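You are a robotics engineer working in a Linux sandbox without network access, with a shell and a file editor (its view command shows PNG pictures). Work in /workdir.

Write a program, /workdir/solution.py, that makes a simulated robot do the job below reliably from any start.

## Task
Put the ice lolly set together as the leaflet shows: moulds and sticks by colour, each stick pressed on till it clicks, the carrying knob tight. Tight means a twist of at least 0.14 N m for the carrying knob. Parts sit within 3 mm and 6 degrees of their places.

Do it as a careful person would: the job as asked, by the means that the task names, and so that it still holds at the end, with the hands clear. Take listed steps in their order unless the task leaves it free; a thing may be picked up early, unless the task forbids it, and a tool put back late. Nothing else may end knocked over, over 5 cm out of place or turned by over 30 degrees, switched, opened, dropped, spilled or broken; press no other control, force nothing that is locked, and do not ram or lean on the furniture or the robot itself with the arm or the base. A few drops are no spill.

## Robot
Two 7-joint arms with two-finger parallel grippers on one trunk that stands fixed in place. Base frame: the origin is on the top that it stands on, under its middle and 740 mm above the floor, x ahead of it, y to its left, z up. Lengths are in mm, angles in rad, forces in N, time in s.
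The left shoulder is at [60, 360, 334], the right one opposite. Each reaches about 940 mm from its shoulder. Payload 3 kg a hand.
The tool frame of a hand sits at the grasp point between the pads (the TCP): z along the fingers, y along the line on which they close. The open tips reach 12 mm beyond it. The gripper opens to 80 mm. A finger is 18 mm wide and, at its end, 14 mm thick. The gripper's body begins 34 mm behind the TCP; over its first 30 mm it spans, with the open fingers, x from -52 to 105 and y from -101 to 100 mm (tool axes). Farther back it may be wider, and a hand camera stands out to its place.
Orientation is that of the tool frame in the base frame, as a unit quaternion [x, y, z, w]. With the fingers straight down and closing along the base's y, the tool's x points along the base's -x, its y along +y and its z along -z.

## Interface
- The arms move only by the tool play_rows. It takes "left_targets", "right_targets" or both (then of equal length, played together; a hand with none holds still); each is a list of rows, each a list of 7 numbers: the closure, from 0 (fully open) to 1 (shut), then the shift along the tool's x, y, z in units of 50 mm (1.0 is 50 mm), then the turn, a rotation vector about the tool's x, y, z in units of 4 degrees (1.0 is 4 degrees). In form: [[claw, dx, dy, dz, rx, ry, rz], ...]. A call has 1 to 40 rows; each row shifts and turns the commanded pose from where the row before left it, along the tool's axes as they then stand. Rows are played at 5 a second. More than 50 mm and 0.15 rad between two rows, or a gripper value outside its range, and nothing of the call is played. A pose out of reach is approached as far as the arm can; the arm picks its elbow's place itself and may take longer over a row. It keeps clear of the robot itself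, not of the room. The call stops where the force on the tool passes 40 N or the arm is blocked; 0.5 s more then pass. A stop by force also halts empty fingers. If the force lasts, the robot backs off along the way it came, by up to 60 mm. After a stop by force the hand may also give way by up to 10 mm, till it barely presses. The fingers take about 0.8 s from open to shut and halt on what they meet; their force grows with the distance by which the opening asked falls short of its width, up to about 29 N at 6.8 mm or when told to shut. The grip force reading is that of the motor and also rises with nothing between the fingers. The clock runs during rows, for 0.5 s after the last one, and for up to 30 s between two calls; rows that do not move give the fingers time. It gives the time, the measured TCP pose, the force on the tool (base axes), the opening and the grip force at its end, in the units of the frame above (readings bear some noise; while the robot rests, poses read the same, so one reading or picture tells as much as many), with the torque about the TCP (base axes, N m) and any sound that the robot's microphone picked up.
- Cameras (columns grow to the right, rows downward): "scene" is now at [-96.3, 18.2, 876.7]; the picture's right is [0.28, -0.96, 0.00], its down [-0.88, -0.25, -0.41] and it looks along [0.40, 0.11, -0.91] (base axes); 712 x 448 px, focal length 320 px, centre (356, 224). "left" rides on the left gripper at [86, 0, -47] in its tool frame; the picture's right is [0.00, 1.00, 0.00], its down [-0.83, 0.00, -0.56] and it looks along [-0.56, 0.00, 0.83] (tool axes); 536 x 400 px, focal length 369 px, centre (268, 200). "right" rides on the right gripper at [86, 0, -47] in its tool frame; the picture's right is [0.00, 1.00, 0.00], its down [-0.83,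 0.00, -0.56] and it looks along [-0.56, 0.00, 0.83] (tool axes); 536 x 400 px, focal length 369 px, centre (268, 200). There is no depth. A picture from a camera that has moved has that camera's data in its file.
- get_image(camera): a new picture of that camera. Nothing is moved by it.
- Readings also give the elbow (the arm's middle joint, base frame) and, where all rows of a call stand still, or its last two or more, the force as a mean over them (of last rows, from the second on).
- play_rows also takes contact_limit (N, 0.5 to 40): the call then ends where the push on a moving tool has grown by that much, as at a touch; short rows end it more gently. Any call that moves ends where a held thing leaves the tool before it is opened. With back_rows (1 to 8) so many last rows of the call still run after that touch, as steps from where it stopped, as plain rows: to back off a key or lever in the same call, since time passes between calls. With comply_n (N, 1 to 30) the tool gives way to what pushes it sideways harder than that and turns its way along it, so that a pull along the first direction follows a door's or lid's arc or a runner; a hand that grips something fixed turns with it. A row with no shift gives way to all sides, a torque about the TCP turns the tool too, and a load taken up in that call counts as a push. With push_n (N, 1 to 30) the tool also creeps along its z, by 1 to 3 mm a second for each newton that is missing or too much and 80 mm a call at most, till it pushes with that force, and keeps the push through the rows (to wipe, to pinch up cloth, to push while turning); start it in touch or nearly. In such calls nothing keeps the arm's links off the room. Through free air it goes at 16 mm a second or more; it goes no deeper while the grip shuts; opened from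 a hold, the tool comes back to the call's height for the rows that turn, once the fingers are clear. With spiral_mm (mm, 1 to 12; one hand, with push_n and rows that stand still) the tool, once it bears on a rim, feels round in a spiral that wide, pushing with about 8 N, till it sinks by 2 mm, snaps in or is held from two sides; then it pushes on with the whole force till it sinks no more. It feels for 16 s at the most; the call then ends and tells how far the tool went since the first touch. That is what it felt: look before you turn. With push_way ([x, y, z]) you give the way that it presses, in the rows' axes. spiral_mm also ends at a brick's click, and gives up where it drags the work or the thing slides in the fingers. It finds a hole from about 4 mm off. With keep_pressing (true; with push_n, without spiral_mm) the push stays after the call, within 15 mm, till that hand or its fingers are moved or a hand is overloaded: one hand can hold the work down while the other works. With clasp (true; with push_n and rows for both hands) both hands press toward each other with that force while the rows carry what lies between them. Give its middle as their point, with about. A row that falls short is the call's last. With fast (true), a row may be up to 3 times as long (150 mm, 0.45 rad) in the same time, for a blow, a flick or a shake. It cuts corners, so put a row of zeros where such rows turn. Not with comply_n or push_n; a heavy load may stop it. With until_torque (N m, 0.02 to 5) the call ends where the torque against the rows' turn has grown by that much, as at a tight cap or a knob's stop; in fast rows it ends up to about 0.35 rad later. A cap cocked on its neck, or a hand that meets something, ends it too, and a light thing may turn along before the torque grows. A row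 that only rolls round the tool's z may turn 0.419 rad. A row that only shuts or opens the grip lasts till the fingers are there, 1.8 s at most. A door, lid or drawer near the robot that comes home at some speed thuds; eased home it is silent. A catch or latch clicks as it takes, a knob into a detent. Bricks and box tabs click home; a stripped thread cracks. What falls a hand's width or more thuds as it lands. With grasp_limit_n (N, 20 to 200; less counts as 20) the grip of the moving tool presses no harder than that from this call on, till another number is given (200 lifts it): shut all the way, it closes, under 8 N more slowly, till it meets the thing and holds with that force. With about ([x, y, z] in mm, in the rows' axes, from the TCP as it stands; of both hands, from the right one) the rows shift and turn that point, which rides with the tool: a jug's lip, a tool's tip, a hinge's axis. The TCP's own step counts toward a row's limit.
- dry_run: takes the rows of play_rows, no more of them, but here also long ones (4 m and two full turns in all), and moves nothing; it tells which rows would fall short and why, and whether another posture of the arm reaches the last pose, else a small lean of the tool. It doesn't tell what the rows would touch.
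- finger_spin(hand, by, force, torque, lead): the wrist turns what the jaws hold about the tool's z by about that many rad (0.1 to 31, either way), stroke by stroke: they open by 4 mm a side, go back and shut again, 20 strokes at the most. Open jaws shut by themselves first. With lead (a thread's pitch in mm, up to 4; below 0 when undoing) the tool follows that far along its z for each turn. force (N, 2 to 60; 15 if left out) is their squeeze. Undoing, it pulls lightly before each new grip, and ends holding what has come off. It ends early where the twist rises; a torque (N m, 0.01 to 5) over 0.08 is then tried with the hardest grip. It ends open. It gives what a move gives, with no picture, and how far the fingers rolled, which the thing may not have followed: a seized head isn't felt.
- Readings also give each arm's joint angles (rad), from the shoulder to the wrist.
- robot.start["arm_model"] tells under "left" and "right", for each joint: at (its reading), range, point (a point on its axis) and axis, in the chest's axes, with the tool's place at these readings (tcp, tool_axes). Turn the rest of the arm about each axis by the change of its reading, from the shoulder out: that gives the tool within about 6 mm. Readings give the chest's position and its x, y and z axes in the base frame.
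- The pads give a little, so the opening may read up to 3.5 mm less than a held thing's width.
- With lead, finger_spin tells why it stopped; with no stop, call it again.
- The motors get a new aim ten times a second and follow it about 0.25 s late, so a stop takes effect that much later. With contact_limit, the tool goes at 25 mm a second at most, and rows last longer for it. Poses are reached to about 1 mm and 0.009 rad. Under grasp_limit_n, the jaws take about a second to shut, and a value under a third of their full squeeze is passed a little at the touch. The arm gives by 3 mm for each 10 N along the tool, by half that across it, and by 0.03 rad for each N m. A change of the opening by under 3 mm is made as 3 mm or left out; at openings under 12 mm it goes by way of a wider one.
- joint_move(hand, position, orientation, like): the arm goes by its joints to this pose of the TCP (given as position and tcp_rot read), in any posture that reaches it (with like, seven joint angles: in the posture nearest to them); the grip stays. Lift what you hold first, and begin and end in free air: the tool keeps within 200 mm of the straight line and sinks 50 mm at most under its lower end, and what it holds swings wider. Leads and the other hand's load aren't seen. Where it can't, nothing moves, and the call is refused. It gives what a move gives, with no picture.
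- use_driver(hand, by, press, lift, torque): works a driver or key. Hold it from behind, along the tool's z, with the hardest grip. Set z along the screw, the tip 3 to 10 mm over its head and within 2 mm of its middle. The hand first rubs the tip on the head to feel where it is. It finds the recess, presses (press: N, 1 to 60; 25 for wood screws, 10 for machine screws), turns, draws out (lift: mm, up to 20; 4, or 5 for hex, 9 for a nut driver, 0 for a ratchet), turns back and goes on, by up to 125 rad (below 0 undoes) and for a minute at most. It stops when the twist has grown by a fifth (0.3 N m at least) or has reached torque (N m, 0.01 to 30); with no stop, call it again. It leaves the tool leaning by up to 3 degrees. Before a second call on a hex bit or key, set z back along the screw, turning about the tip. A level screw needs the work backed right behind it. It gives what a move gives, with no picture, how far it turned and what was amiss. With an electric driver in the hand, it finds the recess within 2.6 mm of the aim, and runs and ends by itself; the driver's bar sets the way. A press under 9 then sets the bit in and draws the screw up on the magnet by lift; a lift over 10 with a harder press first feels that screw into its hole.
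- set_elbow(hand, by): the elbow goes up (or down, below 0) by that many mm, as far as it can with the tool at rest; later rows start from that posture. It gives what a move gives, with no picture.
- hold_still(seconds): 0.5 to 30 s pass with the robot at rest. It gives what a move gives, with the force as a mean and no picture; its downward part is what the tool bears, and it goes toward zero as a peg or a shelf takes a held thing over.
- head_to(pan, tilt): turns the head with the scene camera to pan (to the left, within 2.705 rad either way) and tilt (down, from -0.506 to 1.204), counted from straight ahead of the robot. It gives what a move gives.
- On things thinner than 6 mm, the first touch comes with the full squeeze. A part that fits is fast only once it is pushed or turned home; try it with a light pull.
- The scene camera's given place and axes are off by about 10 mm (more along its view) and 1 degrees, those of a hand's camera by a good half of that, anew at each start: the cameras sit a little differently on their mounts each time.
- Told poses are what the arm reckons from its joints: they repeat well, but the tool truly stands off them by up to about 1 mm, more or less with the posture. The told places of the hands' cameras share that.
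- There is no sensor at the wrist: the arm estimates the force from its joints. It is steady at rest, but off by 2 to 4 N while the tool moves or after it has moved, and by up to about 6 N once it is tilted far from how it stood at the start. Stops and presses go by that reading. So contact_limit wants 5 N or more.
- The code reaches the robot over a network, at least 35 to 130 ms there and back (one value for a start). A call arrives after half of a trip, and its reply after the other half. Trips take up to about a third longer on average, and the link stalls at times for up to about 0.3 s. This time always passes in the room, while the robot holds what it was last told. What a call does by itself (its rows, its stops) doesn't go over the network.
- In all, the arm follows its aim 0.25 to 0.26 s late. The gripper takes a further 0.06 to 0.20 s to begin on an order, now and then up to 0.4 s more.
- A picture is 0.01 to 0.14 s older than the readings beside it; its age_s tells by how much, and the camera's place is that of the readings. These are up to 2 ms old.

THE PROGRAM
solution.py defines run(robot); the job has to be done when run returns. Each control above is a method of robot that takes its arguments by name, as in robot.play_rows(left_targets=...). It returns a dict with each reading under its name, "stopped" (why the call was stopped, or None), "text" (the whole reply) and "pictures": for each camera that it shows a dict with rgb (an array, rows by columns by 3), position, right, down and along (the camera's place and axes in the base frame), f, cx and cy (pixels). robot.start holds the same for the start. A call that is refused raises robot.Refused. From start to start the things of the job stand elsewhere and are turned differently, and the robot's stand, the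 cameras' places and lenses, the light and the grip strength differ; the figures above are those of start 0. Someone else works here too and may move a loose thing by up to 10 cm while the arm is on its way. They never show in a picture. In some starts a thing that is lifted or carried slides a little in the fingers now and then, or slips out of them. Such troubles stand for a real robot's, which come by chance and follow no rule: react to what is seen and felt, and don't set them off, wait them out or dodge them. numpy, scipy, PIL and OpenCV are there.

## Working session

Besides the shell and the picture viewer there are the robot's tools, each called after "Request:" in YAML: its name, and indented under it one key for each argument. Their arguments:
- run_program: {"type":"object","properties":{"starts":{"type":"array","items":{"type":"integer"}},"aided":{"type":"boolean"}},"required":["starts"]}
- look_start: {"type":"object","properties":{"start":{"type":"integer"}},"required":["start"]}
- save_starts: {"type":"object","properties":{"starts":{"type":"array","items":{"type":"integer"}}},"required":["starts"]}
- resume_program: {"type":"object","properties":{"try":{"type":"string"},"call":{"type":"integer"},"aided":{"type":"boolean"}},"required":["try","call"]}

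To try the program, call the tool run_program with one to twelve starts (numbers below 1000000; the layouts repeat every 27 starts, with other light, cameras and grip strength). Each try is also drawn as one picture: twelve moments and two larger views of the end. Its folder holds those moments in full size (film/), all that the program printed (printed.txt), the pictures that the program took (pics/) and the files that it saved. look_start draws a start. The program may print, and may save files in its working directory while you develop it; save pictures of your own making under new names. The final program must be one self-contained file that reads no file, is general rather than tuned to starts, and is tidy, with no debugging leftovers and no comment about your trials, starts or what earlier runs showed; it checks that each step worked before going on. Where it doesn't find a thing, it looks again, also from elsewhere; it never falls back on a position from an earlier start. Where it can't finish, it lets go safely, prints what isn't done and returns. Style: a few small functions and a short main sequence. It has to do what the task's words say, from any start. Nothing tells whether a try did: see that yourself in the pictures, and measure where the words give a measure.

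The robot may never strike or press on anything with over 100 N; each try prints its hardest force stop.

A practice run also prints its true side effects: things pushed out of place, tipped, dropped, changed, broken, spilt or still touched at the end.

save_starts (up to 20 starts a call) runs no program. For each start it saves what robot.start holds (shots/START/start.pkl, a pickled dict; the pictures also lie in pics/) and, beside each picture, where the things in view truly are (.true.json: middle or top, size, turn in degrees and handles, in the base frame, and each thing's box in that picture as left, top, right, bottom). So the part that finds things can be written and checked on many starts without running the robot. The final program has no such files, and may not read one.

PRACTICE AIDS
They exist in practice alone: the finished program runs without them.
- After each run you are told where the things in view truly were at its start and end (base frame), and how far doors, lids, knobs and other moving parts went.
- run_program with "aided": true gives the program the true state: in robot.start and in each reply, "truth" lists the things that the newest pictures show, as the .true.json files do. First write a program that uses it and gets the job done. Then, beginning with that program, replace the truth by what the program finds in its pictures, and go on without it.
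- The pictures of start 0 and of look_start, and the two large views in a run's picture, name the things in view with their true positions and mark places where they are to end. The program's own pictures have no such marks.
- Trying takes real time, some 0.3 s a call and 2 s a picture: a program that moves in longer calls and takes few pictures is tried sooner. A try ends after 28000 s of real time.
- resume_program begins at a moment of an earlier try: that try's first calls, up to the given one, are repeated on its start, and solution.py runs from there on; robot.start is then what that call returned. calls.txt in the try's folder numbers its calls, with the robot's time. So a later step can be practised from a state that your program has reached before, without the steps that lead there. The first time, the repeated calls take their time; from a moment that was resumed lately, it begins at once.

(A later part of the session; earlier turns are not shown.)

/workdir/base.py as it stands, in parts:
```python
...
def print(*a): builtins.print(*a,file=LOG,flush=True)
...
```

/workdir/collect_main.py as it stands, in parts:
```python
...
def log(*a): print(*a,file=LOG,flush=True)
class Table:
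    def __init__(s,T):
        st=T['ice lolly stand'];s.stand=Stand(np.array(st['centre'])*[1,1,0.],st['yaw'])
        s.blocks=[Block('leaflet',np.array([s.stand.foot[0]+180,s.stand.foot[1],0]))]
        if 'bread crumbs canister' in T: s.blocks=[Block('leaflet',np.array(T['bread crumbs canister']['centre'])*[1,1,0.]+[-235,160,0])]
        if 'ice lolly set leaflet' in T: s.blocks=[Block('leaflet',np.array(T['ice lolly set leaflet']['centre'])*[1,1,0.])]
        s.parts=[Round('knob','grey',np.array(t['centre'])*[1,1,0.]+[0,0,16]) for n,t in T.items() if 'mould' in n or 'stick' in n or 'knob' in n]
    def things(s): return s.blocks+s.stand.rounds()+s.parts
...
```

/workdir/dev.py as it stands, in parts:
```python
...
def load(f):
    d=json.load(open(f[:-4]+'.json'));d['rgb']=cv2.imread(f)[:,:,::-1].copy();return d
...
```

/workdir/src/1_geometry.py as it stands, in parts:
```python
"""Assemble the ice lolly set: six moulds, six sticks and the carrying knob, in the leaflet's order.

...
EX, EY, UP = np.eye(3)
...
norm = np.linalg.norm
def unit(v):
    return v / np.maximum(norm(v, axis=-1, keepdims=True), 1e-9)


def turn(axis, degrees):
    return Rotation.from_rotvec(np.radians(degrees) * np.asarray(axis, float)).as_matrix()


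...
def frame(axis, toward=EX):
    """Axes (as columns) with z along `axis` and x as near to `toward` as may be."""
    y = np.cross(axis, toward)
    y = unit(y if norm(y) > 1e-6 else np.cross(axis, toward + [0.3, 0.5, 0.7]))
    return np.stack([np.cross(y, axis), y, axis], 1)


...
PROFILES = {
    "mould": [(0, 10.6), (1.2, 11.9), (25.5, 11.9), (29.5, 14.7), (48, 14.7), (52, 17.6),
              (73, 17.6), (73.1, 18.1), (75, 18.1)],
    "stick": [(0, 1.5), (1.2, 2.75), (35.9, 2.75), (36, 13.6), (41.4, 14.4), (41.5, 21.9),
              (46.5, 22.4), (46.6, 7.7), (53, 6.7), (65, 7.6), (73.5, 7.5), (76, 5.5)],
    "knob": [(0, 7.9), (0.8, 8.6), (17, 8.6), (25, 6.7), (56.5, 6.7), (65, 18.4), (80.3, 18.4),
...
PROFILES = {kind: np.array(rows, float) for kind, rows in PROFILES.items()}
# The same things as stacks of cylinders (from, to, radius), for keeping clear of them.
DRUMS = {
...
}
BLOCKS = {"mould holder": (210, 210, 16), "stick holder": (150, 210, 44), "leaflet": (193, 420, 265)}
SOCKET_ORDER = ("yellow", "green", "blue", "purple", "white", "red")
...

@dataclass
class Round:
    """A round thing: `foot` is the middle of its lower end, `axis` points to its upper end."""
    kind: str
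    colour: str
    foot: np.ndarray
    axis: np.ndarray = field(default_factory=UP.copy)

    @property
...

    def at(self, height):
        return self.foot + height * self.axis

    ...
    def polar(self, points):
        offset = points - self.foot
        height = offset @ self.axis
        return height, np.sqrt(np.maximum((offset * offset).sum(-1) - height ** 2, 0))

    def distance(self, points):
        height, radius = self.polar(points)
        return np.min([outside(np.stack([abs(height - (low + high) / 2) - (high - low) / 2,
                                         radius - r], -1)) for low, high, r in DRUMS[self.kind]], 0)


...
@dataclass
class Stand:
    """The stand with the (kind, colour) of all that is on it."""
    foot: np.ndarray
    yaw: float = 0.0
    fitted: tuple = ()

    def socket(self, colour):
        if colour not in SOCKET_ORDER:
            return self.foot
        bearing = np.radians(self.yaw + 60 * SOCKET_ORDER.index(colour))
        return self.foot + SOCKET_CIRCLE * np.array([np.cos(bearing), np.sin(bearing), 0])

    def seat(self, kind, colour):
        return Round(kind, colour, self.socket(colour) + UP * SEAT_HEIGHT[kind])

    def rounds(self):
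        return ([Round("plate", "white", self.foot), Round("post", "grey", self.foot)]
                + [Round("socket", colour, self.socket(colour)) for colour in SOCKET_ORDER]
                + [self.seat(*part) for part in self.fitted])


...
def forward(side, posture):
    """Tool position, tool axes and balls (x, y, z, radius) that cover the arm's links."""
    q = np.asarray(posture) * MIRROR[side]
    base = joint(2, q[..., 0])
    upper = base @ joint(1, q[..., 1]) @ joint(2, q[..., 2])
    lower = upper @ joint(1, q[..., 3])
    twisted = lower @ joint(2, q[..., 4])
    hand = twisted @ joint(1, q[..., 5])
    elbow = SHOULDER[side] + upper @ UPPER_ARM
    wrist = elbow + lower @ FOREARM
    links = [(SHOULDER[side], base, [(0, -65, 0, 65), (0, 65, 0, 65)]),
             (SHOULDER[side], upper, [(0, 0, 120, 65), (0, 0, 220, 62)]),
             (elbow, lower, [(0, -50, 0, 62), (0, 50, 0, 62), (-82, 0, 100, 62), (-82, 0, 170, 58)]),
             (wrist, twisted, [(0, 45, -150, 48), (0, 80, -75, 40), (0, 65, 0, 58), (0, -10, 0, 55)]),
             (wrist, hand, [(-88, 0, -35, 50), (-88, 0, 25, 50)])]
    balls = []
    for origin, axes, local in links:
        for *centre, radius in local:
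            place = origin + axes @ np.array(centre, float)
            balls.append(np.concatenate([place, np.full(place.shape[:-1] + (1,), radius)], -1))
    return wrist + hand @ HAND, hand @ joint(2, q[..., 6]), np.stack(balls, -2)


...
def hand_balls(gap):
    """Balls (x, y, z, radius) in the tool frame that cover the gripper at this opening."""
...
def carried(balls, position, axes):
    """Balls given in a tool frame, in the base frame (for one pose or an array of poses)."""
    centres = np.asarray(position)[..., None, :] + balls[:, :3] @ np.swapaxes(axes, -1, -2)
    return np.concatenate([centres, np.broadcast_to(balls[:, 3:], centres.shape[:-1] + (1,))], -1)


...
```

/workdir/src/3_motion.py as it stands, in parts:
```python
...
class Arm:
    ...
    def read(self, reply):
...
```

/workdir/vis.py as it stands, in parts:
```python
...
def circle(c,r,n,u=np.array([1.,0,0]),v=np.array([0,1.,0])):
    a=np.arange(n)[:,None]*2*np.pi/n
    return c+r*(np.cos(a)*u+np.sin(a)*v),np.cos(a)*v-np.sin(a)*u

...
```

View /workdir/v/a.png

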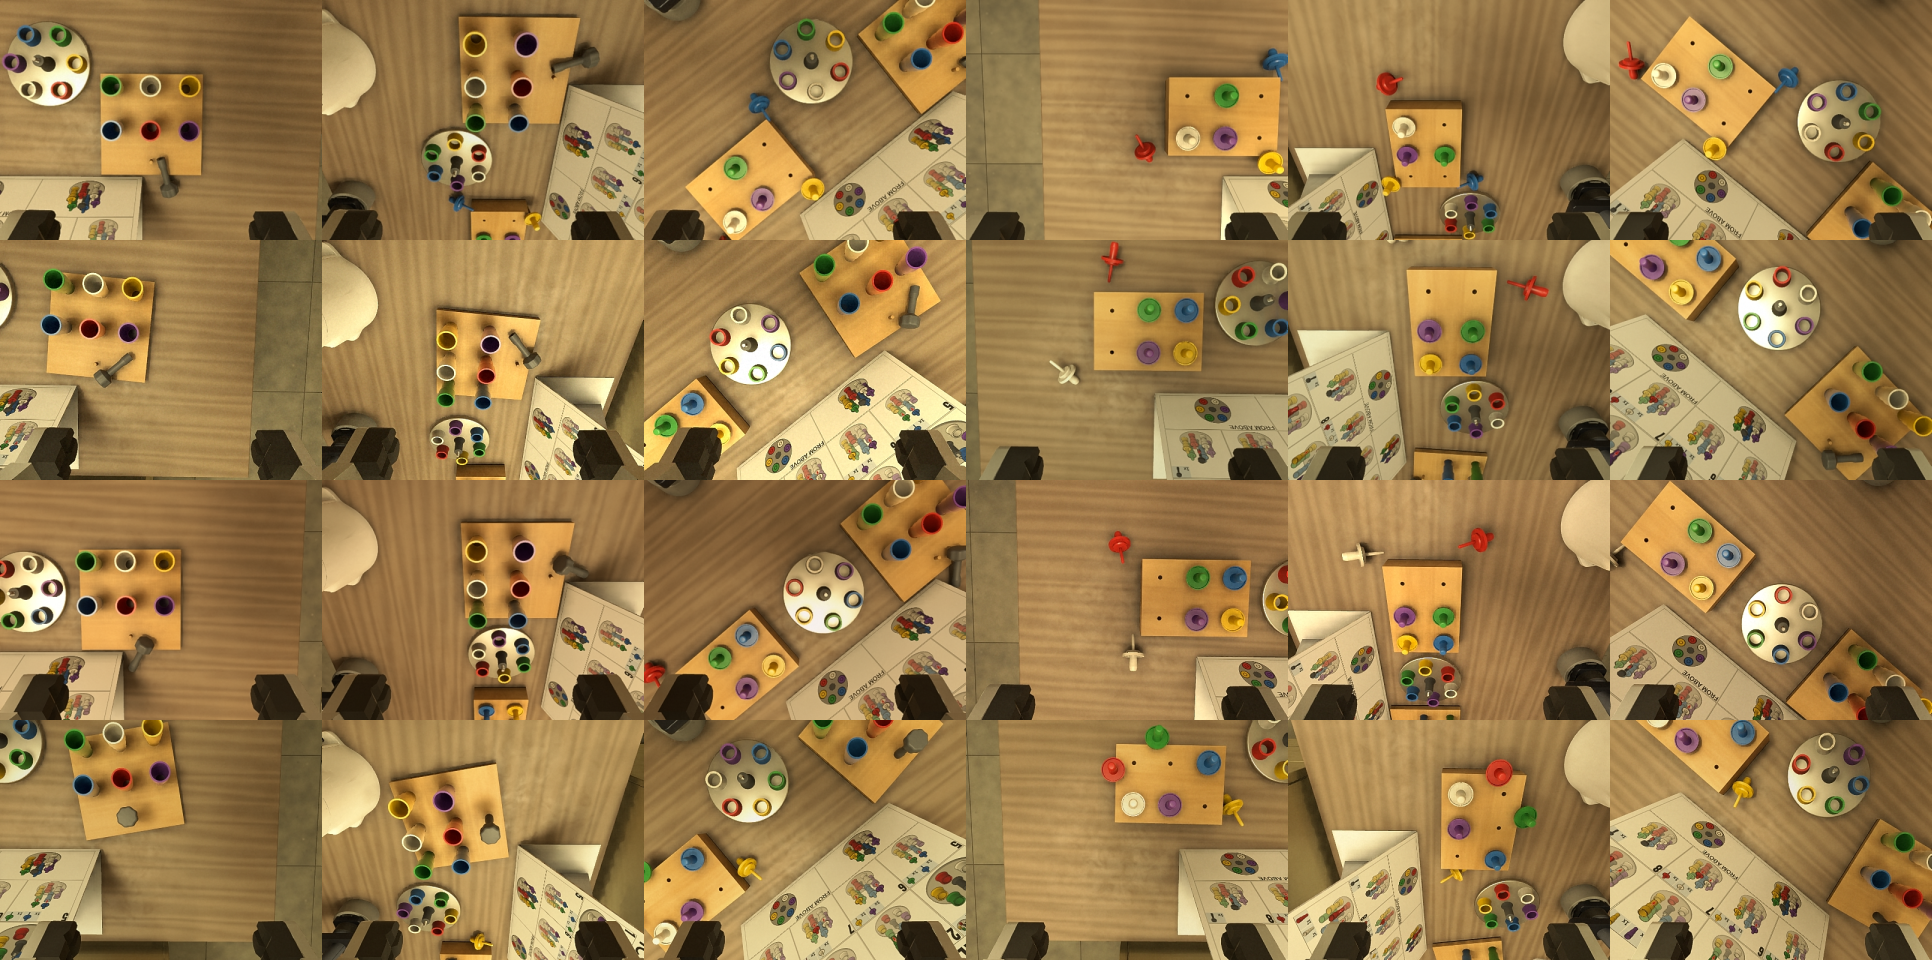

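```bash
cd /workdir
cat runs/014_*/log.txt | grep -v -E "REF|no " | awk '{print $(NF-1)}' | sort -n | head -8 | tr '\n' ' '
cat > /tmp/a.py <<'E'
import pickle,numpy as np,cv2,glob
np.set_printoptions(linewidth=200,precision=2,suppress=True)
exec(open('src/1_geometry.py').read());exec(open('vis.py').read())
import matplotlib;matplotlib.use('Agg');import matplotlib.pyplot as plt
E
python -c "import matplotlib" ; python - <<'E'
import pickle,numpy as np
np.set_printoptions(linewidth=200,precision=2,suppress=True)
for s in (0,38,45,22,53,15):
    d=pickle.load(open(f'/workdir/runs/014_start{s}/data.pkl','rb'))
    for cam in ('left','right'):
        o=[]
        for p in d['pics']:
            if p['tag']=='survey' and p['cam']==cam:
                L=np.log(p['rgb'].reshape(-1,3)+8.);o+=[np.median(L[:,0]-L[:,1]),np.median(L[:,1]-L[:,2]),np.median(p['rgb'][...,1])]
                f=p['f']
        print(s,cam,f,np.array(o))
print([ (n,t['tilt'],t['yaw'],t['foot_top_z']) for n,t in d['truth'].items() if t['tilt']])
E
```

```text
25 25 26 27 27 36 37 42 0 left 369.2 [  0.22   0.44 123.     0.21   0.44 124.     0.22   0.43 122.  ]
0 right 369.2 [  0.23   0.42 140.     0.24   0.43 144.     0.23   0.42 135.  ]
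38 left 369.2 [  0.24   0.48 111.     0.23   0.47 114.     0.24   0.47 121.  ]
38 right 369.2 [  0.22   0.45 129.     0.22   0.46 117.     0.22   0.45 121.  ]
45 left 369.2 [  0.2    0.46 125.     0.2    0.46 144.     0.21   0.46 143.  ]
45 right 369.2 [  0.19   0.45 123.     0.2    0.45 121.     0.2    0.44 121.  ]
22 left 369.2 [  0.19   0.47 117.     0.19   0.47 137.     0.2    0.48 120.  ]
22 right 369.2 [  0.19   0.42 124.     0.19   0.41 141.     0.2    0.41 135.  ]
53 left 369.2 [  0.28   0.48 112.     0.27   0.47 116.     0.28   0.48 104.  ]
53 right 369.2 [  0.25   0.45 121.     0.26   0.45 125.     0.26   0.45 110.  ]
15 left 369.2 [  0.2    0.48 112.     0.2    0.48 139.     0.21   0.47 128.  ]
15 right 369.2 [  0.21   0.46 131.     0.22   0.47 130.     0.21   0.46 125.  ]
[('red lolly stick', 2, 156.0, [7.0, 85.0]), ('yellow lolly stick', 119, -161.0, [-14.0, 62.0]), ('green lolly stick', 10, 108.0, [2.0, 87.0])]Traceback (most recent call last):
  File "<string>", line 1, in <module>
    import matplotlib
ModuleNotFoundError: No module named 'matplotlib'
```

```bash
cd /workdir
python - <<'E'
s=open('src/1_geometry.py').read()
s=s.replace('''    def distance(self, points):
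        height, radius = self.polar(points)
''','''    def contains(self, points):
        height, radius = self.polar(points)
        return radius < np.interp(height, *PROFILES[self.kind].T, left=0, right=0) - 0.2

    def outline(self, eye):
        """Points on the edges that it may show to an eye, with the edges' directions."""
        axes = frame(self.axis, eye - self.foot)
        away, _, above = (eye - self.foot) @ axes
        height, radius, slope = FLANKS[self.kind]
        cosine = (radius + slope * (above - height)) / max(away, 1e-6)
        grazed = np.tile(abs(cosine) < 0.98, 2)
        bearing = np.arccos(np.clip(cosine, -1, 1))
        bearing, (height, radius, slope) = np.append(bearing, -bearing), np.tile(FLANKS[self.kind], 2)
        points = [cylindric(height, radius, bearing)[grazed]]
        ways = [cylindric(np.ones_like(slope), slope, bearing)[grazed]]
        for height, radius, normals, sharp in RIMS[self.kind]:
            bearing = np.linspace(0, 2 * np.pi, int(np.clip(radius * 2.4, 8, 60)), endpoint=False)
            facing = np.stack([np.full_like(bearing, above - height), away * np.cos(bearing) - radius], 1)
            faces_seen = (facing @ normals.T > 0).sum(1)
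            bearing = bearing[(faces_seen == 1) | (faces_seen == 2) & sharp]
            points.append(cylindric(height, radius, bearing))
            ways.append(cylindric(0, 1, bearing + np.pi / 2))
        return self.foot + np.vstack(points) @ axes.T, np.vstack(ways) @ axes.T

    def distance(self, points):
        height, radius = self.polar(points)
''')
s=s.replace('''

@dataclass
class Round:''','''

def cylindric(height, radius, bearing):
    return np.stack(np.broadcast_arrays(radius * np.cos(bearing), radius * np.sin(bearing), height), -1)


def flanks(profile):
    """Height, radius and slope at places all along a profile's sides."""
    rows = []
    for low, high in zip(profile, profile[1:]):
        count = int((high - low)[0] / 2.4)
        rows += [(*(low + (high - low) * (i + 0.5) / count), (high - low)[1] / (high - low)[0])
                 for i in range(count)]
    return np.array(rows).T


def rims(kind):
    """A profile's outer corners as (height, radius, normals of the two faces, whether it is sharp)."""
    profile = np.vstack([PROFILES[kind][0] * [1, 0], PROFILES[kind], PROFILES[kind][-1] * [1, 0]])
    normals = unit(np.diff(profile, axis=0)) @ [[0, 1], [-1, 0]]
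    found = [(*ring, np.array([[1.0, 0], [1, 0]]), True) for ring in RINGS.get(kind, ())]
    for corner, before, after in zip(profile[1:], normals, normals[1:]):
        if before[1] * after[0] - before[0] * after[1] > 0.2:
            found.append((*corner, np.array([before, after]), before @ after < 0.5))
    return found


FLANKS = {kind: flanks(profile) for kind, profile in PROFILES.items()}
RIMS = {kind: rims(kind) for kind in PROFILES}


@dataclass
class Round:''')
s=s.replace('''# The same things as stacks''','''# Rings (height, radius) that show on their upper faces.
RINGS = {"mould": [(75, 15.2)], "socket": [(35, 12.4)], "stick": [(46.5, 20.3)]}
# The same things as stacks''')
s=s.replace('''@dataclass
class Block:
    """A holder or the leaflet (a wedge that leans back), standing on the table."""
    kind: str
    foot: np.ndarray
    yaw: float = 0.0

''','''class Standing:
    """Something that stands flat on the table, with its `foot` there and turned by `yaw` degrees."""

    @property
    def middle(self):
        return self.foot

    def moved(self, rotation, shift):
        return replace(self, foot=rotation @ self.foot + shift,
                       yaw=self.yaw + np.degrees(np.arctan2(rotation[1, 0], rotation[0, 0])))


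@dataclass
class Block(Standing):
    """A holder or the leaflet, which is a wedge that leans back."""
    kind: str
    foot: np.ndarray
    yaw: float = 0.0

    def pieces(self):
        return [self]

    def face(self, across):
        """Points of the upper face, given from -1 to 1 along its two sides."""
        length, width, height = BLOCKS[self.kind]
        u, v = np.asarray(across, float).T
        z = height * (u + 1) / 2 if self.kind == "leaflet" else np.full_like(u, height)
        return self.foot + np.stack([u * length / 2, v * width / 2, z], 1) @ turn(UP, self.yaw).T

    def outline(self, eye):
        steps = np.linspace(-0.95, 0.95, 24)
        across = np.array([pair for end, step in product((-1, 1), steps) for pair in ((end, step), (step, end))])
        points = self.face(across)
        return points, unit(self.face(across + (abs(across) < 1) * 0.01) - points)

    def contains(self, points):
        return self.distance(points) < (-4 if self.kind == "leaflet" else -0.2)

''')
s=s.replace("class Stand:","class Stand(Standing):").replace("    def rounds(self):","    def pieces(self):")
s=s.replace('''    def at(self, height):''','''    def pieces(self):
        return [self]

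    def at(self, height):''')
s=s.replace("@dataclass\n","@dataclass(eq=False)\n")
open('src/1_geometry.py','w').write(s)
E
cat > src/2_vision.py <<'E'


# ---------------------------------------------------------------- seeing

@dataclass
class Camera:
    """How a hand's camera truly sits (shift in mm, turn in degrees, in its own axes), and its colour cast."""
    error: np.ndarray = field(default_factory=lambda: np.zeros(6))
    cast: np.ndarray = None


def sample(image, pixels):
    pixels = np.asarray(pixels, np.float32)
    return cv2.remap(image, pixels[..., 0], pixels[..., 1], cv2.INTER_LINEAR, borderMode=cv2.BORDER_REPLICATE)


class View:
    """A picture with the place that it was taken from; `fingers` are balls that may cover some of it."""

    def __init__(self, picture, camera, fingers):
        self.camera, self.fingers = camera, fingers
        self.focus, self.centre = picture["f"], np.array([picture["cx"], picture["cy"]]) - 0.5
        self.told_eye = np.array(picture["position"], float)
        self.told_axes = Rotation.from_matrix([picture[way] for way in ("right", "down", "along")]).as_matrix()
        self.tone = cv2.GaussianBlur(picture["rgb"].astype(np.float32), (0, 0), 0.7)
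        self.size = np.array(self.tone.shape[1::-1])
        self.settle()

    def settle(self):
        """Take the camera's error as it is now known into account."""
        self.eye = self.told_eye + self.camera.error[:3] @ self.told_axes
        self.axes = turn(self.camera.error[3:], 1).T @ self.told_axes
        self.clear = np.zeros(self.tone.shape[:2], np.uint8)
        self.clear[3:-3, 3:-3] = 1
        depths = (self.fingers[:, :3] - self.eye) @ self.axes[2]
        for ball, depth in zip(self.fingers[depths > 20], depths[depths > 20]):
            spot = self.pixels(ball[:3]).round().astype(int).tolist()
            cv2.circle(self.clear, spot, int(self.focus * (ball[3] + 1.5) / depth), 0, -1)

    def pixels(self, points):
        local = (points - self.eye) @ self.axes.T
        return self.centre + self.focus * local[..., :2] / np.maximum(local[..., 2:], 1)

    def shows(self, points, things):
        """Which of the points are in the picture and not behind one of these things."""
        shown = sample(self.clear, self.pixels(points)[None])[0] > 0
        ways = unit(self.eye - points)
        rays = points[:, None] + ways[:, None] * (1.2 + np.linspace(0, 11, 50) ** 2 * 1.3)[:, None]
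        reach = norm(points - points.mean(0), axis=1).max()
        for thing in things:
            if isinstance(thing, Round):
                aside = norm(np.cross(thing.middle - points.mean(0), unit(self.eye - points.mean(0))))
                if aside > reach + (90 if thing.kind == "plate" else 50):
                    continue
            shown[shown] = ~thing.contains(rays[shown]).any(1)
        return shown

    def edges_across(self, pixels, normals, reach):
        """Where edges lie on short lines through the pixels: offsets, and how clear the edge is at each."""
        steps = np.arange(-reach - 1, reach + 1.01, 0.5)
        along = normals @ [[0, 1], [-1, 0]]
        lines = pixels[:, None] + steps[:, None] * normals[:, None]
        tones = sum(sample(self.tone, lines + side * along[:, None]) for side in (-1.5, 0, 1.5)) / 3
        change = tones[:, 2:] - tones[:, :-2]
        lighter = (change * unit(tones[:, 1:-1] + 10)).sum(2)
        contrast = np.sqrt(np.maximum(4 * (change ** 2).sum(2) - 3.5 * lighter ** 2, 0))
        contrast /= norm(tones[:, 1:-1], axis=2) + 60
        before, here, after = contrast[:, :-2], contrast[:, 1:-1], contrast[:, 2:]
        offsets = steps[2:-2] + 0.25 * np.clip((before - after) / np.minimum(before - 2 * here + after, -1e-6), -1, 1)
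        return offsets, ((here >= before) & (here > after)) * here ** 2 / (here ** 2 + 0.06 ** 2)


def edge_terms(thing, view, around, reach):
    """For each visible point of the thing's outline: how it shifts in the picture when the thing or
    the camera shifts and turns, and the edges that lie near it."""
    points, ways = map(np.vstack, zip(*(piece.outline(view.eye) for piece in thing.pieces())))
    shown = view.shows(points, thing.pieces() + around)
    if shown.sum() < 2:
        return None
    points, ways = points[shown], ways[shown]
    pixels = view.pixels(points)
    normals = unit(view.pixels(points + 0.1 * ways) - pixels) @ [[0, 1], [-1, 0]]
    shift = np.stack([((view.pixels(points + 0.1 * way) - pixels) * normals).sum(1) * 10 for way in np.eye(3)], 1)
    slopes = np.hstack([shift, np.radians(np.cross(points - thing.middle, shift)), -shift @ view.axes.T,
                        -np.radians(np.cross(points - view.eye, shift)) @ view.axes.T])
    return slopes, *view.edges_across(pixels, normals, reach)


def likeliest_step(slopes, offsets, clarity, start, reach, rough):
    """The change of the unknowns (in units of their spreads) that lays the outline on the edges."""
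    step = np.zeros(len(start))
    if rough:
        fits = cv2.GaussianBlur(clarity.astype(np.float32), (0, 0), 2.4, sigmaY=0.01)
        draws = np.random.default_rng(0).normal(size=(1500, len(start)))
        for scale in (0.7, 0.35):
            trials = step + scale * draws * np.linspace(0, 1, len(draws))[:, None] ** 0.3
            columns = np.clip((trials @ slopes.T + reach) * 2 - 0.5, 0, fits.shape[1] - 1).astype(int)
            step = trials[fits[np.arange(len(fits)), columns].sum(1).argmax()]
    for width in np.geomspace(min(reach / 3, 1.8), 0.8, 8):
        weights = clarity * np.exp(-0.5 * ((offsets - (slopes @ step)[:, None]) / width) ** 2)
        weights /= (weights.sum(1, keepdims=True) + 0.15) * width ** 2 * 3
        step = np.linalg.solve((slopes.T * weights.sum(1)) @ slopes + np.eye(len(step)),
                               slopes.T @ (weights * offsets).sum(1) - start)
    return step


def refine(thing, views, spread, around=(), axes=np.eye(3), camera_spread=np.zeros(6), reaches=(12, 5, 3)):
    """Lay a thing's outline on the edges in the views.

    `spread` tells how far it may be off (mm along and degrees about `axes`); with `camera_spread` the
    views' camera is corrected as well. Returns the thing and the share of its outline that lies on edges.
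    """
    scale = np.diag(np.append(spread, camera_spread).astype(float))
    scale[:3, :3], scale[3:6, 3:6] = axes @ scale[:3, :3], axes @ scale[3:6, 3:6]
    total = np.zeros(12)
    for reach in reaches:
        terms = [term for term in (edge_terms(thing, view, list(around), reach) for view in views) if term]
        if not terms:
            return thing, 0.0
        slopes, offsets, clarity = map(np.vstack, zip(*terms))
        step = likeliest_step(slopes @ scale, offsets, clarity, total, reach, rough=reach > 6)
        total += step
        change = scale @ step
        spin = turn(change[3:6], 1)
        thing = thing.moved(spin, thing.middle + change[:3] - spin @ thing.middle)
        if np.any(camera_spread):
            views[0].camera.error = views[0].camera.error + change[6:]
            for view in views:
                view.settle()
    misses = offsets - (slopes @ change)[:, None]
    return thing, (clarity * np.exp(-0.5 * misses ** 2)).max(1).sum() / (len(misses) + 8)
E
cat > dev.py <<'E'
import json,glob,cv2,pickle,time,sys,numpy as np
np.set_printoptions(linewidth=200,precision=2,suppress=True)
for f in ('1_geometry','2_vision'): exec(compile(open(f'/workdir/src/{f}.py').read(),f,'exec'))
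def draw(v,pts,sc=2,col=(255,255,0),im=None):
    if im is None: im=cv2.resize(np.clip(v.tone[:,:,::-1],0,255).astype(np.uint8),None,fx=sc,fy=sc,interpolation=cv2.INTER_CUBIC)
    for p in pts:
        if np.abs(p).max()<5000: cv2.circle(im,tuple(np.round(((p+.5)*sc-.5)*8).astype(int).tolist()),8,col,-1,cv2.LINE_AA,3)
    return im
def show(v,things,around=(),sc=2,im=None,col=(255,255,0)):
    pts=[np.zeros((0,2))]
    for t in things:
        P=np.vstack([p.outline(v.eye)[0] for p in t.pieces()]);pts.append(v.pixels(P[v.shows(P,t.pieces()+[a for a in around if a is not t])]))
    return draw(v,np.vstack(pts),sc,col,im)
def cut(v,im,c,half=60,sc=2,out=300):
    p=(v.pixels(c)+.5)*sc;k=half*v.focus/max((c-v.eye)@v.axes[2],50)*sc
    M=np.array([[2*k/out,0,p[0]-k],[0,2*k/out,p[1]-k]]);return cv2.warpAffine(im,M,(out,out),flags=cv2.WARP_INVERSE_MAP|cv2.INTER_LINEAR)
def sheet(ims,cols,f='/workdir/v/a.png'):
    ims=list(ims)
    while len(ims)%cols: ims.append(ims[0]*0)
    cv2.imwrite(f,np.vstack([np.hstack(ims[i:i+cols]) for i in range(0,len(ims),cols)]))
def dataset(d):
    D=pickle.load(open(f'/workdir/runs/{d}/data.pkl','rb'));cams={'left':Camera(),'right':Camera()};V=[]
    for p in D['pics']:
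        if p['cam']=='scene': continue
        v=View(p,cams[p['cam']],carried(hand_balls(p['gap'])[:120],p['tcp'],p['rot']));v.tag,v.cam,v.pic=p['tag'],p['cam'],p;V.append(v)
    return V,D['truth']
SETS=['014_start%d'%s for s in (0,38,45,22,53,15)]
E
cat > /tmp/a.py <<'E'
exec(open('/workdir/dev.py').read())
ims=[]
for d in SETS:
    V,T=dataset(d);t=T['ice lolly stand']
    for cam in('left','right'):
        S=Stand(np.array(t['centre'])*[1,1,0.]+[4,-3,0],t['yaw']+2);t0=time.time()
        W=[v for v in V if v.cam==cam and v.tag in('stand',)];far=[v for v in V if v.cam==cam and v.tag=='survey']
        S,q=refine(S,W+far,[6,6,0,0,0,4],camera_spread=[5,5,5,.6,.6,.6],reaches=(30,12,5,3,3))
        print(d,cam,S.foot[:2]-t['centre'][:2],round(S.yaw-t['yaw'],1),W[0].camera.error,round(q,2),[round(refine(S,[w],np.zeros(6),reaches=(3,))[1],2) for w in W+far],round(time.time()-t0,1))
        ims.append(cut(W[0],show(W[0],[S]),S.foot+UP*25,100,out=450))
sheet(ims,4)
E
python /tmp/a.py
```

```text
014_start0 left [-0.88  0.02] 0.6 [ 2.42 -2.57 -6.12  0.21  0.18 -0.18] 0.64 [np.float64(0.62), np.float64(0.55), np.float64(0.66), np.float64(0.65), np.float64(0.66), np.float64(0.67)] 0.9
014_start0 right [-0.33  1.6 ] 0.5 [-1.4  -2.7  -4.48  0.21  0.36  0.5 ] 0.54 [np.float64(0.56), np.float64(0.51), np.float64(0.5), np.float64(0.49), np.float64(0.55), np.float64(0.58)] 0.8
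014_start38 left [0.27 0.49] -0.1 [ 1.66 -1.53  4.19  0.59  0.35 -0.46] 0.62 [np.float64(0.59), np.float64(0.53), np.float64(0.57), np.float64(0.66), np.float64(0.66), np.float64(0.65)] 0.9
014_start38 right [0.56 0.13] -0.0 [ 1.73 -0.48  9.8   0.17 -0.41 -0.12] 0.65 [np.float64(0.64), np.float64(0.65), np.float64(0.6), 0.0, np.float64(0.66), np.float64(0.69)] 0.8
014_start45 left [0.21 1.03] 0.1 [-2.42  2.88 -3.44 -0.64  0.2  -0.69] 0.7 [np.float64(0.66), np.float64(0.69), np.float64(0.67), np.float64(0.36), np.float64(0.73), np.float64(0.76)] 0.7
014_start45 right [ 0.33 -0.25] 0.1 [-3.78 -1.31  2.33  0.24 -0.22 -0.53] 0.67 [np.float64(0.65), np.float64(0.65), np.float64(0.62), np.float64(0.67), np.float64(0.69), np.float64(0.72)] 0.9
014_start22 left [ 0.68 -1.03] -0.4 [ 0.63  2.18 -1.79  0.48  0.6   0.55] 0.69 [np.float64(0.67), np.float64(0.7), np.float64(0.66), np.float64(0.3), np.float64(0.71), np.float64(0.71)] 0.8
014_start22 right [-0.02  0.27] -0.1 [-1.24 -0.93  2.68 -0.28  0.19 -0.2 ] 0.63 [np.float64(0.61), np.float64(0.62), np.float64(0.58), np.float64(0.64), np.float64(0.66), np.float64(0.64)] 0.9
014_start53 left [-0.53  0.25] 0.4 [ 0.04  3.45  0.5   0.05  0.07 -0.05] 0.66 [np.float64(0.64), np.float64(0.65), np.float64(0.63), np.float64(0.63), np.float64(0.64), np.float64(0.74)] 0.8
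014_start53 right [-0.28 -0.65] 0.3 [-1.61 -0.51  3.01  0.25  0.34 -0.71] 0.69 [np.float64(0.65), np.float64(0.66), np.float64(0.59), np.float64(0.72), np.float64(0.71), np.float64(0.77)] 0.8
014_start15 left [ 0.6  -0.11] 0.2 [-2.81 -1.06 -4.76  0.3   0.06 -0.09] 0.67 [np.float64(0.64), np.float64(0.6), np.float64(0.63), np.float64(0.67), np.float64(0.7), np.float64(0.73)] 0.8
014_start15 right [ 1.05 -0.5 ] 0.1 [-2.46 -3.14 -3.68 -0.39 -0.73 -0.11] 0.7 [np.float64(0.67), np.float64(0.63), np.float64(0.7), np.float64(0.69), np.float64(0.75), np.float64(0.72)] 0.8
```

View /workdir/v/a.png

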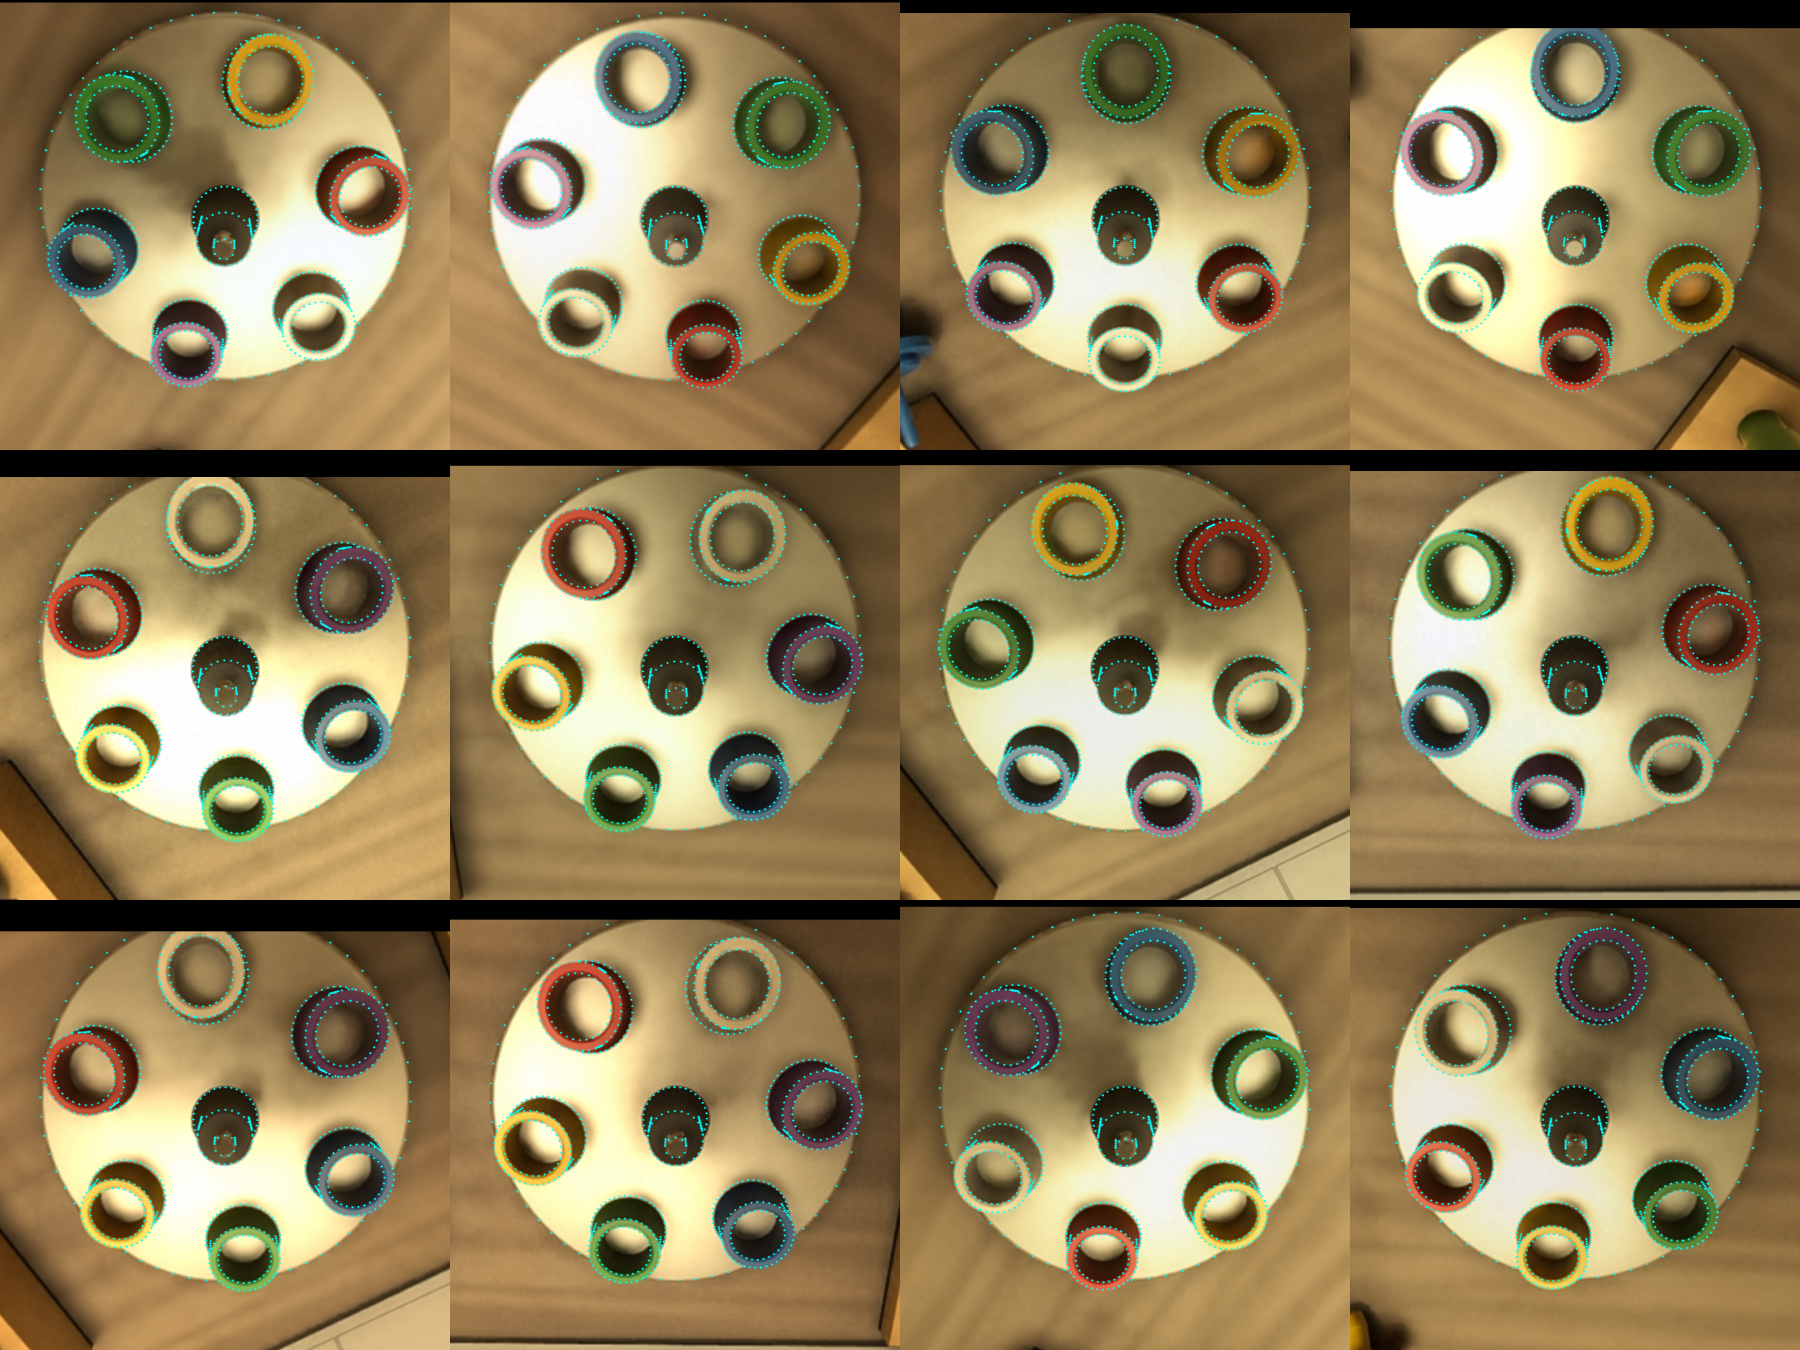

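```bash
cd /workdir; cat >> dev.py <<'E'
def calibrated(d):
    V,T=dataset(d);t=T['ice lolly stand'];S={}
    for cam in('left','right'):
        s=Stand(np.array(t['centre'])*[1,1,0.],t['yaw'])
        S[cam],q=refine(s,[v for v in V if v.cam==cam and v.tag in('stand','survey')],[6,6,0,0,0,4],camera_spread=[5,5,5,.6,.6,.6],reaches=(24,8,4,3))
    for v in V: v.settle()
    return V,T,S
def tname(k,c): return 'carrying knob' if k=='knob' else f'{c} lolly {k}'
ALL=[(k,c) for k in('mould','stick') for c in SOCKET_ORDER]+[('knob','grey')]
def tblocks(T):
    B=[]
    for n,k in(('mould holder',)*2,('stick holder',)*2,('ice lolly set leaflet','leaflet')):
        if n in T: B.append(Block(k,np.array(T[n]['centre'])*[1,1,0.],T[n]['yaw']+90))
    return B
def residuals(piece,v,around,acc):
    P,W=piece.outline(v.eye);m=v.shows(P,around)
    if m.sum()<3: return
    P,W=P[m],W[m];px=v.pixels(P);n=unit(v.pixels(P+.1*W)-px)@[[0,1],[-1,0]]
    h,r=piece.polar(P);rad=unit(P-piece.foot-h[:,None]*piece.axis)
    jh=((v.pixels(P+.1*piece.axis)-px)*n).sum(1)*10;jr=((v.pixels(P+.1*rad)-px)*n).sum(1)*10
    o,c=v.edges_across(px,n,4);c=c*np.exp(-.5*(o/2.)**2);k=c.argmax(1);i=np.arange(len(k))
    for a in i:
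        rim=abs(W[a]@piece.axis)<1e-6
        key=(piece.kind,'rim',round(h[a],1),round(r[a],1)) if rim else (piece.kind,'side',*PROFILES[piece.kind][np.searchsorted(PROFILES[piece.kind][:,0],h[a])-1])
        acc.setdefault(key,[]).append((jh[a],jr[a],o[a,k[a]],c[a,k[a]]))
def report(acc):
    for key in sorted(acc):
        a=np.array(acc[key]);w=a[:,3].copy()
        if len(a)<20: continue
        for _ in range(6):
            J=a[:,:2];x=np.linalg.solve((J.T*w)@J+np.diag([3 if key[1]=='rim' else 1e6,3]),J.T@(w*a[:,2]));e=a[:,2]-J@x;w=a[:,3]/(1+(e/.8)**2)
        print(key[0],key[1],float(key[2]),float(key[3]),'n',len(a),'clar %.2f'%a[:,3].mean(),'dh,dr',x,'mad %.2f'%np.median(abs(e)))
E
cat > /tmp/a.py <<'E'
exec(open('/workdir/dev.py').read())
acc={};ims=[]
for d in SETS:
    V,T,S=calibrated(d);B=tblocks(T)
    for v in V:
        if v.tag=='stand':
            s,_=refine(S[v.cam],[v],[1,1,.5,0,0,.3],reaches=(4,3))
            for p in s.pieces(): residuals(p,v,s.pieces(),acc)
        elif v.tag!='survey':
            ups=[Round(k,c,np.array(T[tname(k,c)]['centre'])*[1,1,0.]+UP*T[tname(k,c)]['foot_top_z'][0]) for k,c in ALL if T[tname(k,c)]['tilt']==0]
            for u in ups:
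                if norm(u.middle-v.eye)>240: continue
                ar=B+[a for a in ups if a is not u]
                p,q=refine(u,[v],[1.5,1.5,.3,.3,.3,0],ar,reaches=(7,3))
                if q>.3:
                    residuals(p,v,ar+[p],acc)
                    if v.tag==tname(u.kind,u.colour): ims.append(cut(v,show(v,[p],ar),p.middle,45));print(d,v.tag,p.middle-u.middle,round(q,2))
report(acc);sheet(ims[:24],6)
E
python /tmp/a.py
```

```text
014_start0 yellow lolly stick [-0.67  0.43 -0.03] 0.59
014_start0 white lolly stick [-0.6   0.63 -0.02] 0.55
014_start0 yellow lolly mould [ 1.25 -0.65  0.08] 0.36
014_start0 white lolly mould [-0.61  0.73 -0.09] 0.34
014_start38 yellow lolly mould [0.99 1.25 0.19] 0.36
014_start38 white lolly mould [ 0.12  0.4  -0.06] 0.36
014_start38 white lolly stick [-0.58  0.52 -0.01] 0.5
014_start45 yellow lolly stick [ 0.16  0.84 -0.02] 0.57
014_start45 yellow lolly mould [-0.18 -0.55 -0.1 ] 0.36
014_start45 white lolly mould [ 0.92 -0.64 -0.11] 0.37
014_start22 yellow lolly stick [-0.03 -1.33 -0.06] 0.57
014_start22 yellow lolly mould [-0.79  0.08 -0.18] 0.35
014_start22 white lolly mould [-1.29  0.15 -0.05] 0.36
014_start53 yellow lolly mould [-0.64 -0.11 -0.02] 0.37
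014_start53 white lolly mould [-0.6  -0.01 -0.02] 0.37
014_start53 yellow lolly stick [-0.29 -0.36 -0.09] 0.58
014_start15 white lolly stick [-0.59  0.18 -0.06] 0.57
014_start15 yellow lolly mould [ 2.95 -0.45  0.05] 0.41
014_start15 white lolly mould [ 0.5  -0.49 -0.  ] 0.41
014_start15 carrying knob [ 1.59 -0.63 -0.06] 0.49
014_start15 carrying knob [ 1.86 -0.05 -0.18] 0.41
knob rim 65.0 18.4 n 34 clar 0.60 dh,dr [-0.   -0.15] mad 1.21
knob rim 80.3 18.4 n 54 clar 0.74 dh,dr [-0.13 -0.07] mad 0.93
knob side 65.0 18.4 n 24 clar 0.80 dh,dr [ 0.   -0.18] mad 0.65
mould rim 29.5 14.7 n 1007 clar 0.42 dh,dr [0.25 0.03] mad 0.55
mould rim 52.0 17.6 n 1149 clar 0.44 dh,dr [0.16 0.04] mad 0.39
mould rim 73.1 18.1 n 1172 clar 0.67 dh,dr [1.2  0.22] mad 0.60
mould rim 75.0 15.2 n 2083 clar 0.63 dh,dr [0.66 0.26] mad 0.85
mould rim 75.0 18.1 n 2465 clar 0.61 dh,dr [0.3 0.4] mad 0.75
mould side 1.2 11.9 n 253 clar 0.72 dh,dr [0.   0.09] mad 0.26
mould side 25.5 11.9 n 34 clar 0.27 dh,dr [ 0.   -0.25] mad 0.44
mould side 29.5 14.7 n 361 clar 0.53 dh,dr [0.   0.23] mad 0.21
mould side 48.0 14.7 n 41 clar 0.26 dh,dr [-0.    0.04] mad 0.39
mould side 52.0 17.6 n 753 clar 0.65 dh,dr [-0.    0.25] mad 0.29
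plate rim 0.0 87.0 n 45 clar 0.14 dh,dr [ 0.06 -0.36] mad 0.80
plate rim 10.0 87.0 n 1529 clar 0.59 dh,dr [-0.14 -0.35] mad 0.90
plate rim 12.0 85.0 n 45 clar 0.35 dh,dr [0.49 0.4 ] mad 0.33
plate side 0.0 87.0 n 52 clar 0.41 dh,dr [0.   0.03] mad 0.39
post rim 12.0 15.0 n 933 clar 0.86 dh,dr [0.84 0.5 ] mad 0.17
post rim 50.0 11.0 n 903 clar 0.72 dh,dr [ 0.58 -0.3 ] mad 0.26
post rim 64.0 3.9 n 324 clar 0.61 dh,dr [ 0.09 -0.26] mad 0.84
post side 19.0 11.0 n 792 clar 0.45 dh,dr [ 0.  -0.2] mad 0.53
post side 50.1 3.9 n 350 clar 0.67 dh,dr [0.   0.08] mad 0.32
socket rim 12.0 19.0 n 5910 clar 0.77 dh,dr [ 1.44 -0.39] mad 0.25
socket rim 35.0 12.4 n 6262 clar 0.82 dh,dr [-0.95 -0.11] mad 0.21
socket rim 35.0 16.5 n 8380 clar 0.84 dh,dr [0.07 0.08] mad 0.23
socket side 16.0 16.5 n 2925 clar 0.74 dh,dr [ 0.   -0.02] mad 0.47
stick rim 41.5 21.9 n 505 clar 0.75 dh,dr [ 0.02 -0.29] mad 0.43
stick rim 46.5 20.3 n 1269 clar 0.72 dh,dr [-0.14  0.04] mad 0.46
stick rim 46.5 22.4 n 1423 clar 0.80 dh,dr [-0.18  0.02] mad 0.67
stick rim 73.5 7.5 n 173 clar 0.59 dh,dr [ 0.59 -0.12] mad 0.67
stick side 41.5 21.9 n 106 clar 0.88 dh,dr [-0.    0.09] mad 0.29
stick side 46.6 7.7 n 54 clar 0.42 dh,dr [0.   0.41] mad 0.63
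stick side 53.0 6.7 n 267 clar 0.46 dh,dr [-0.   0.2] mad 0.51
stick side 65.0 7.6 n 144 clar 0.52 dh,dr [0.   0.26] mad 0.65
```

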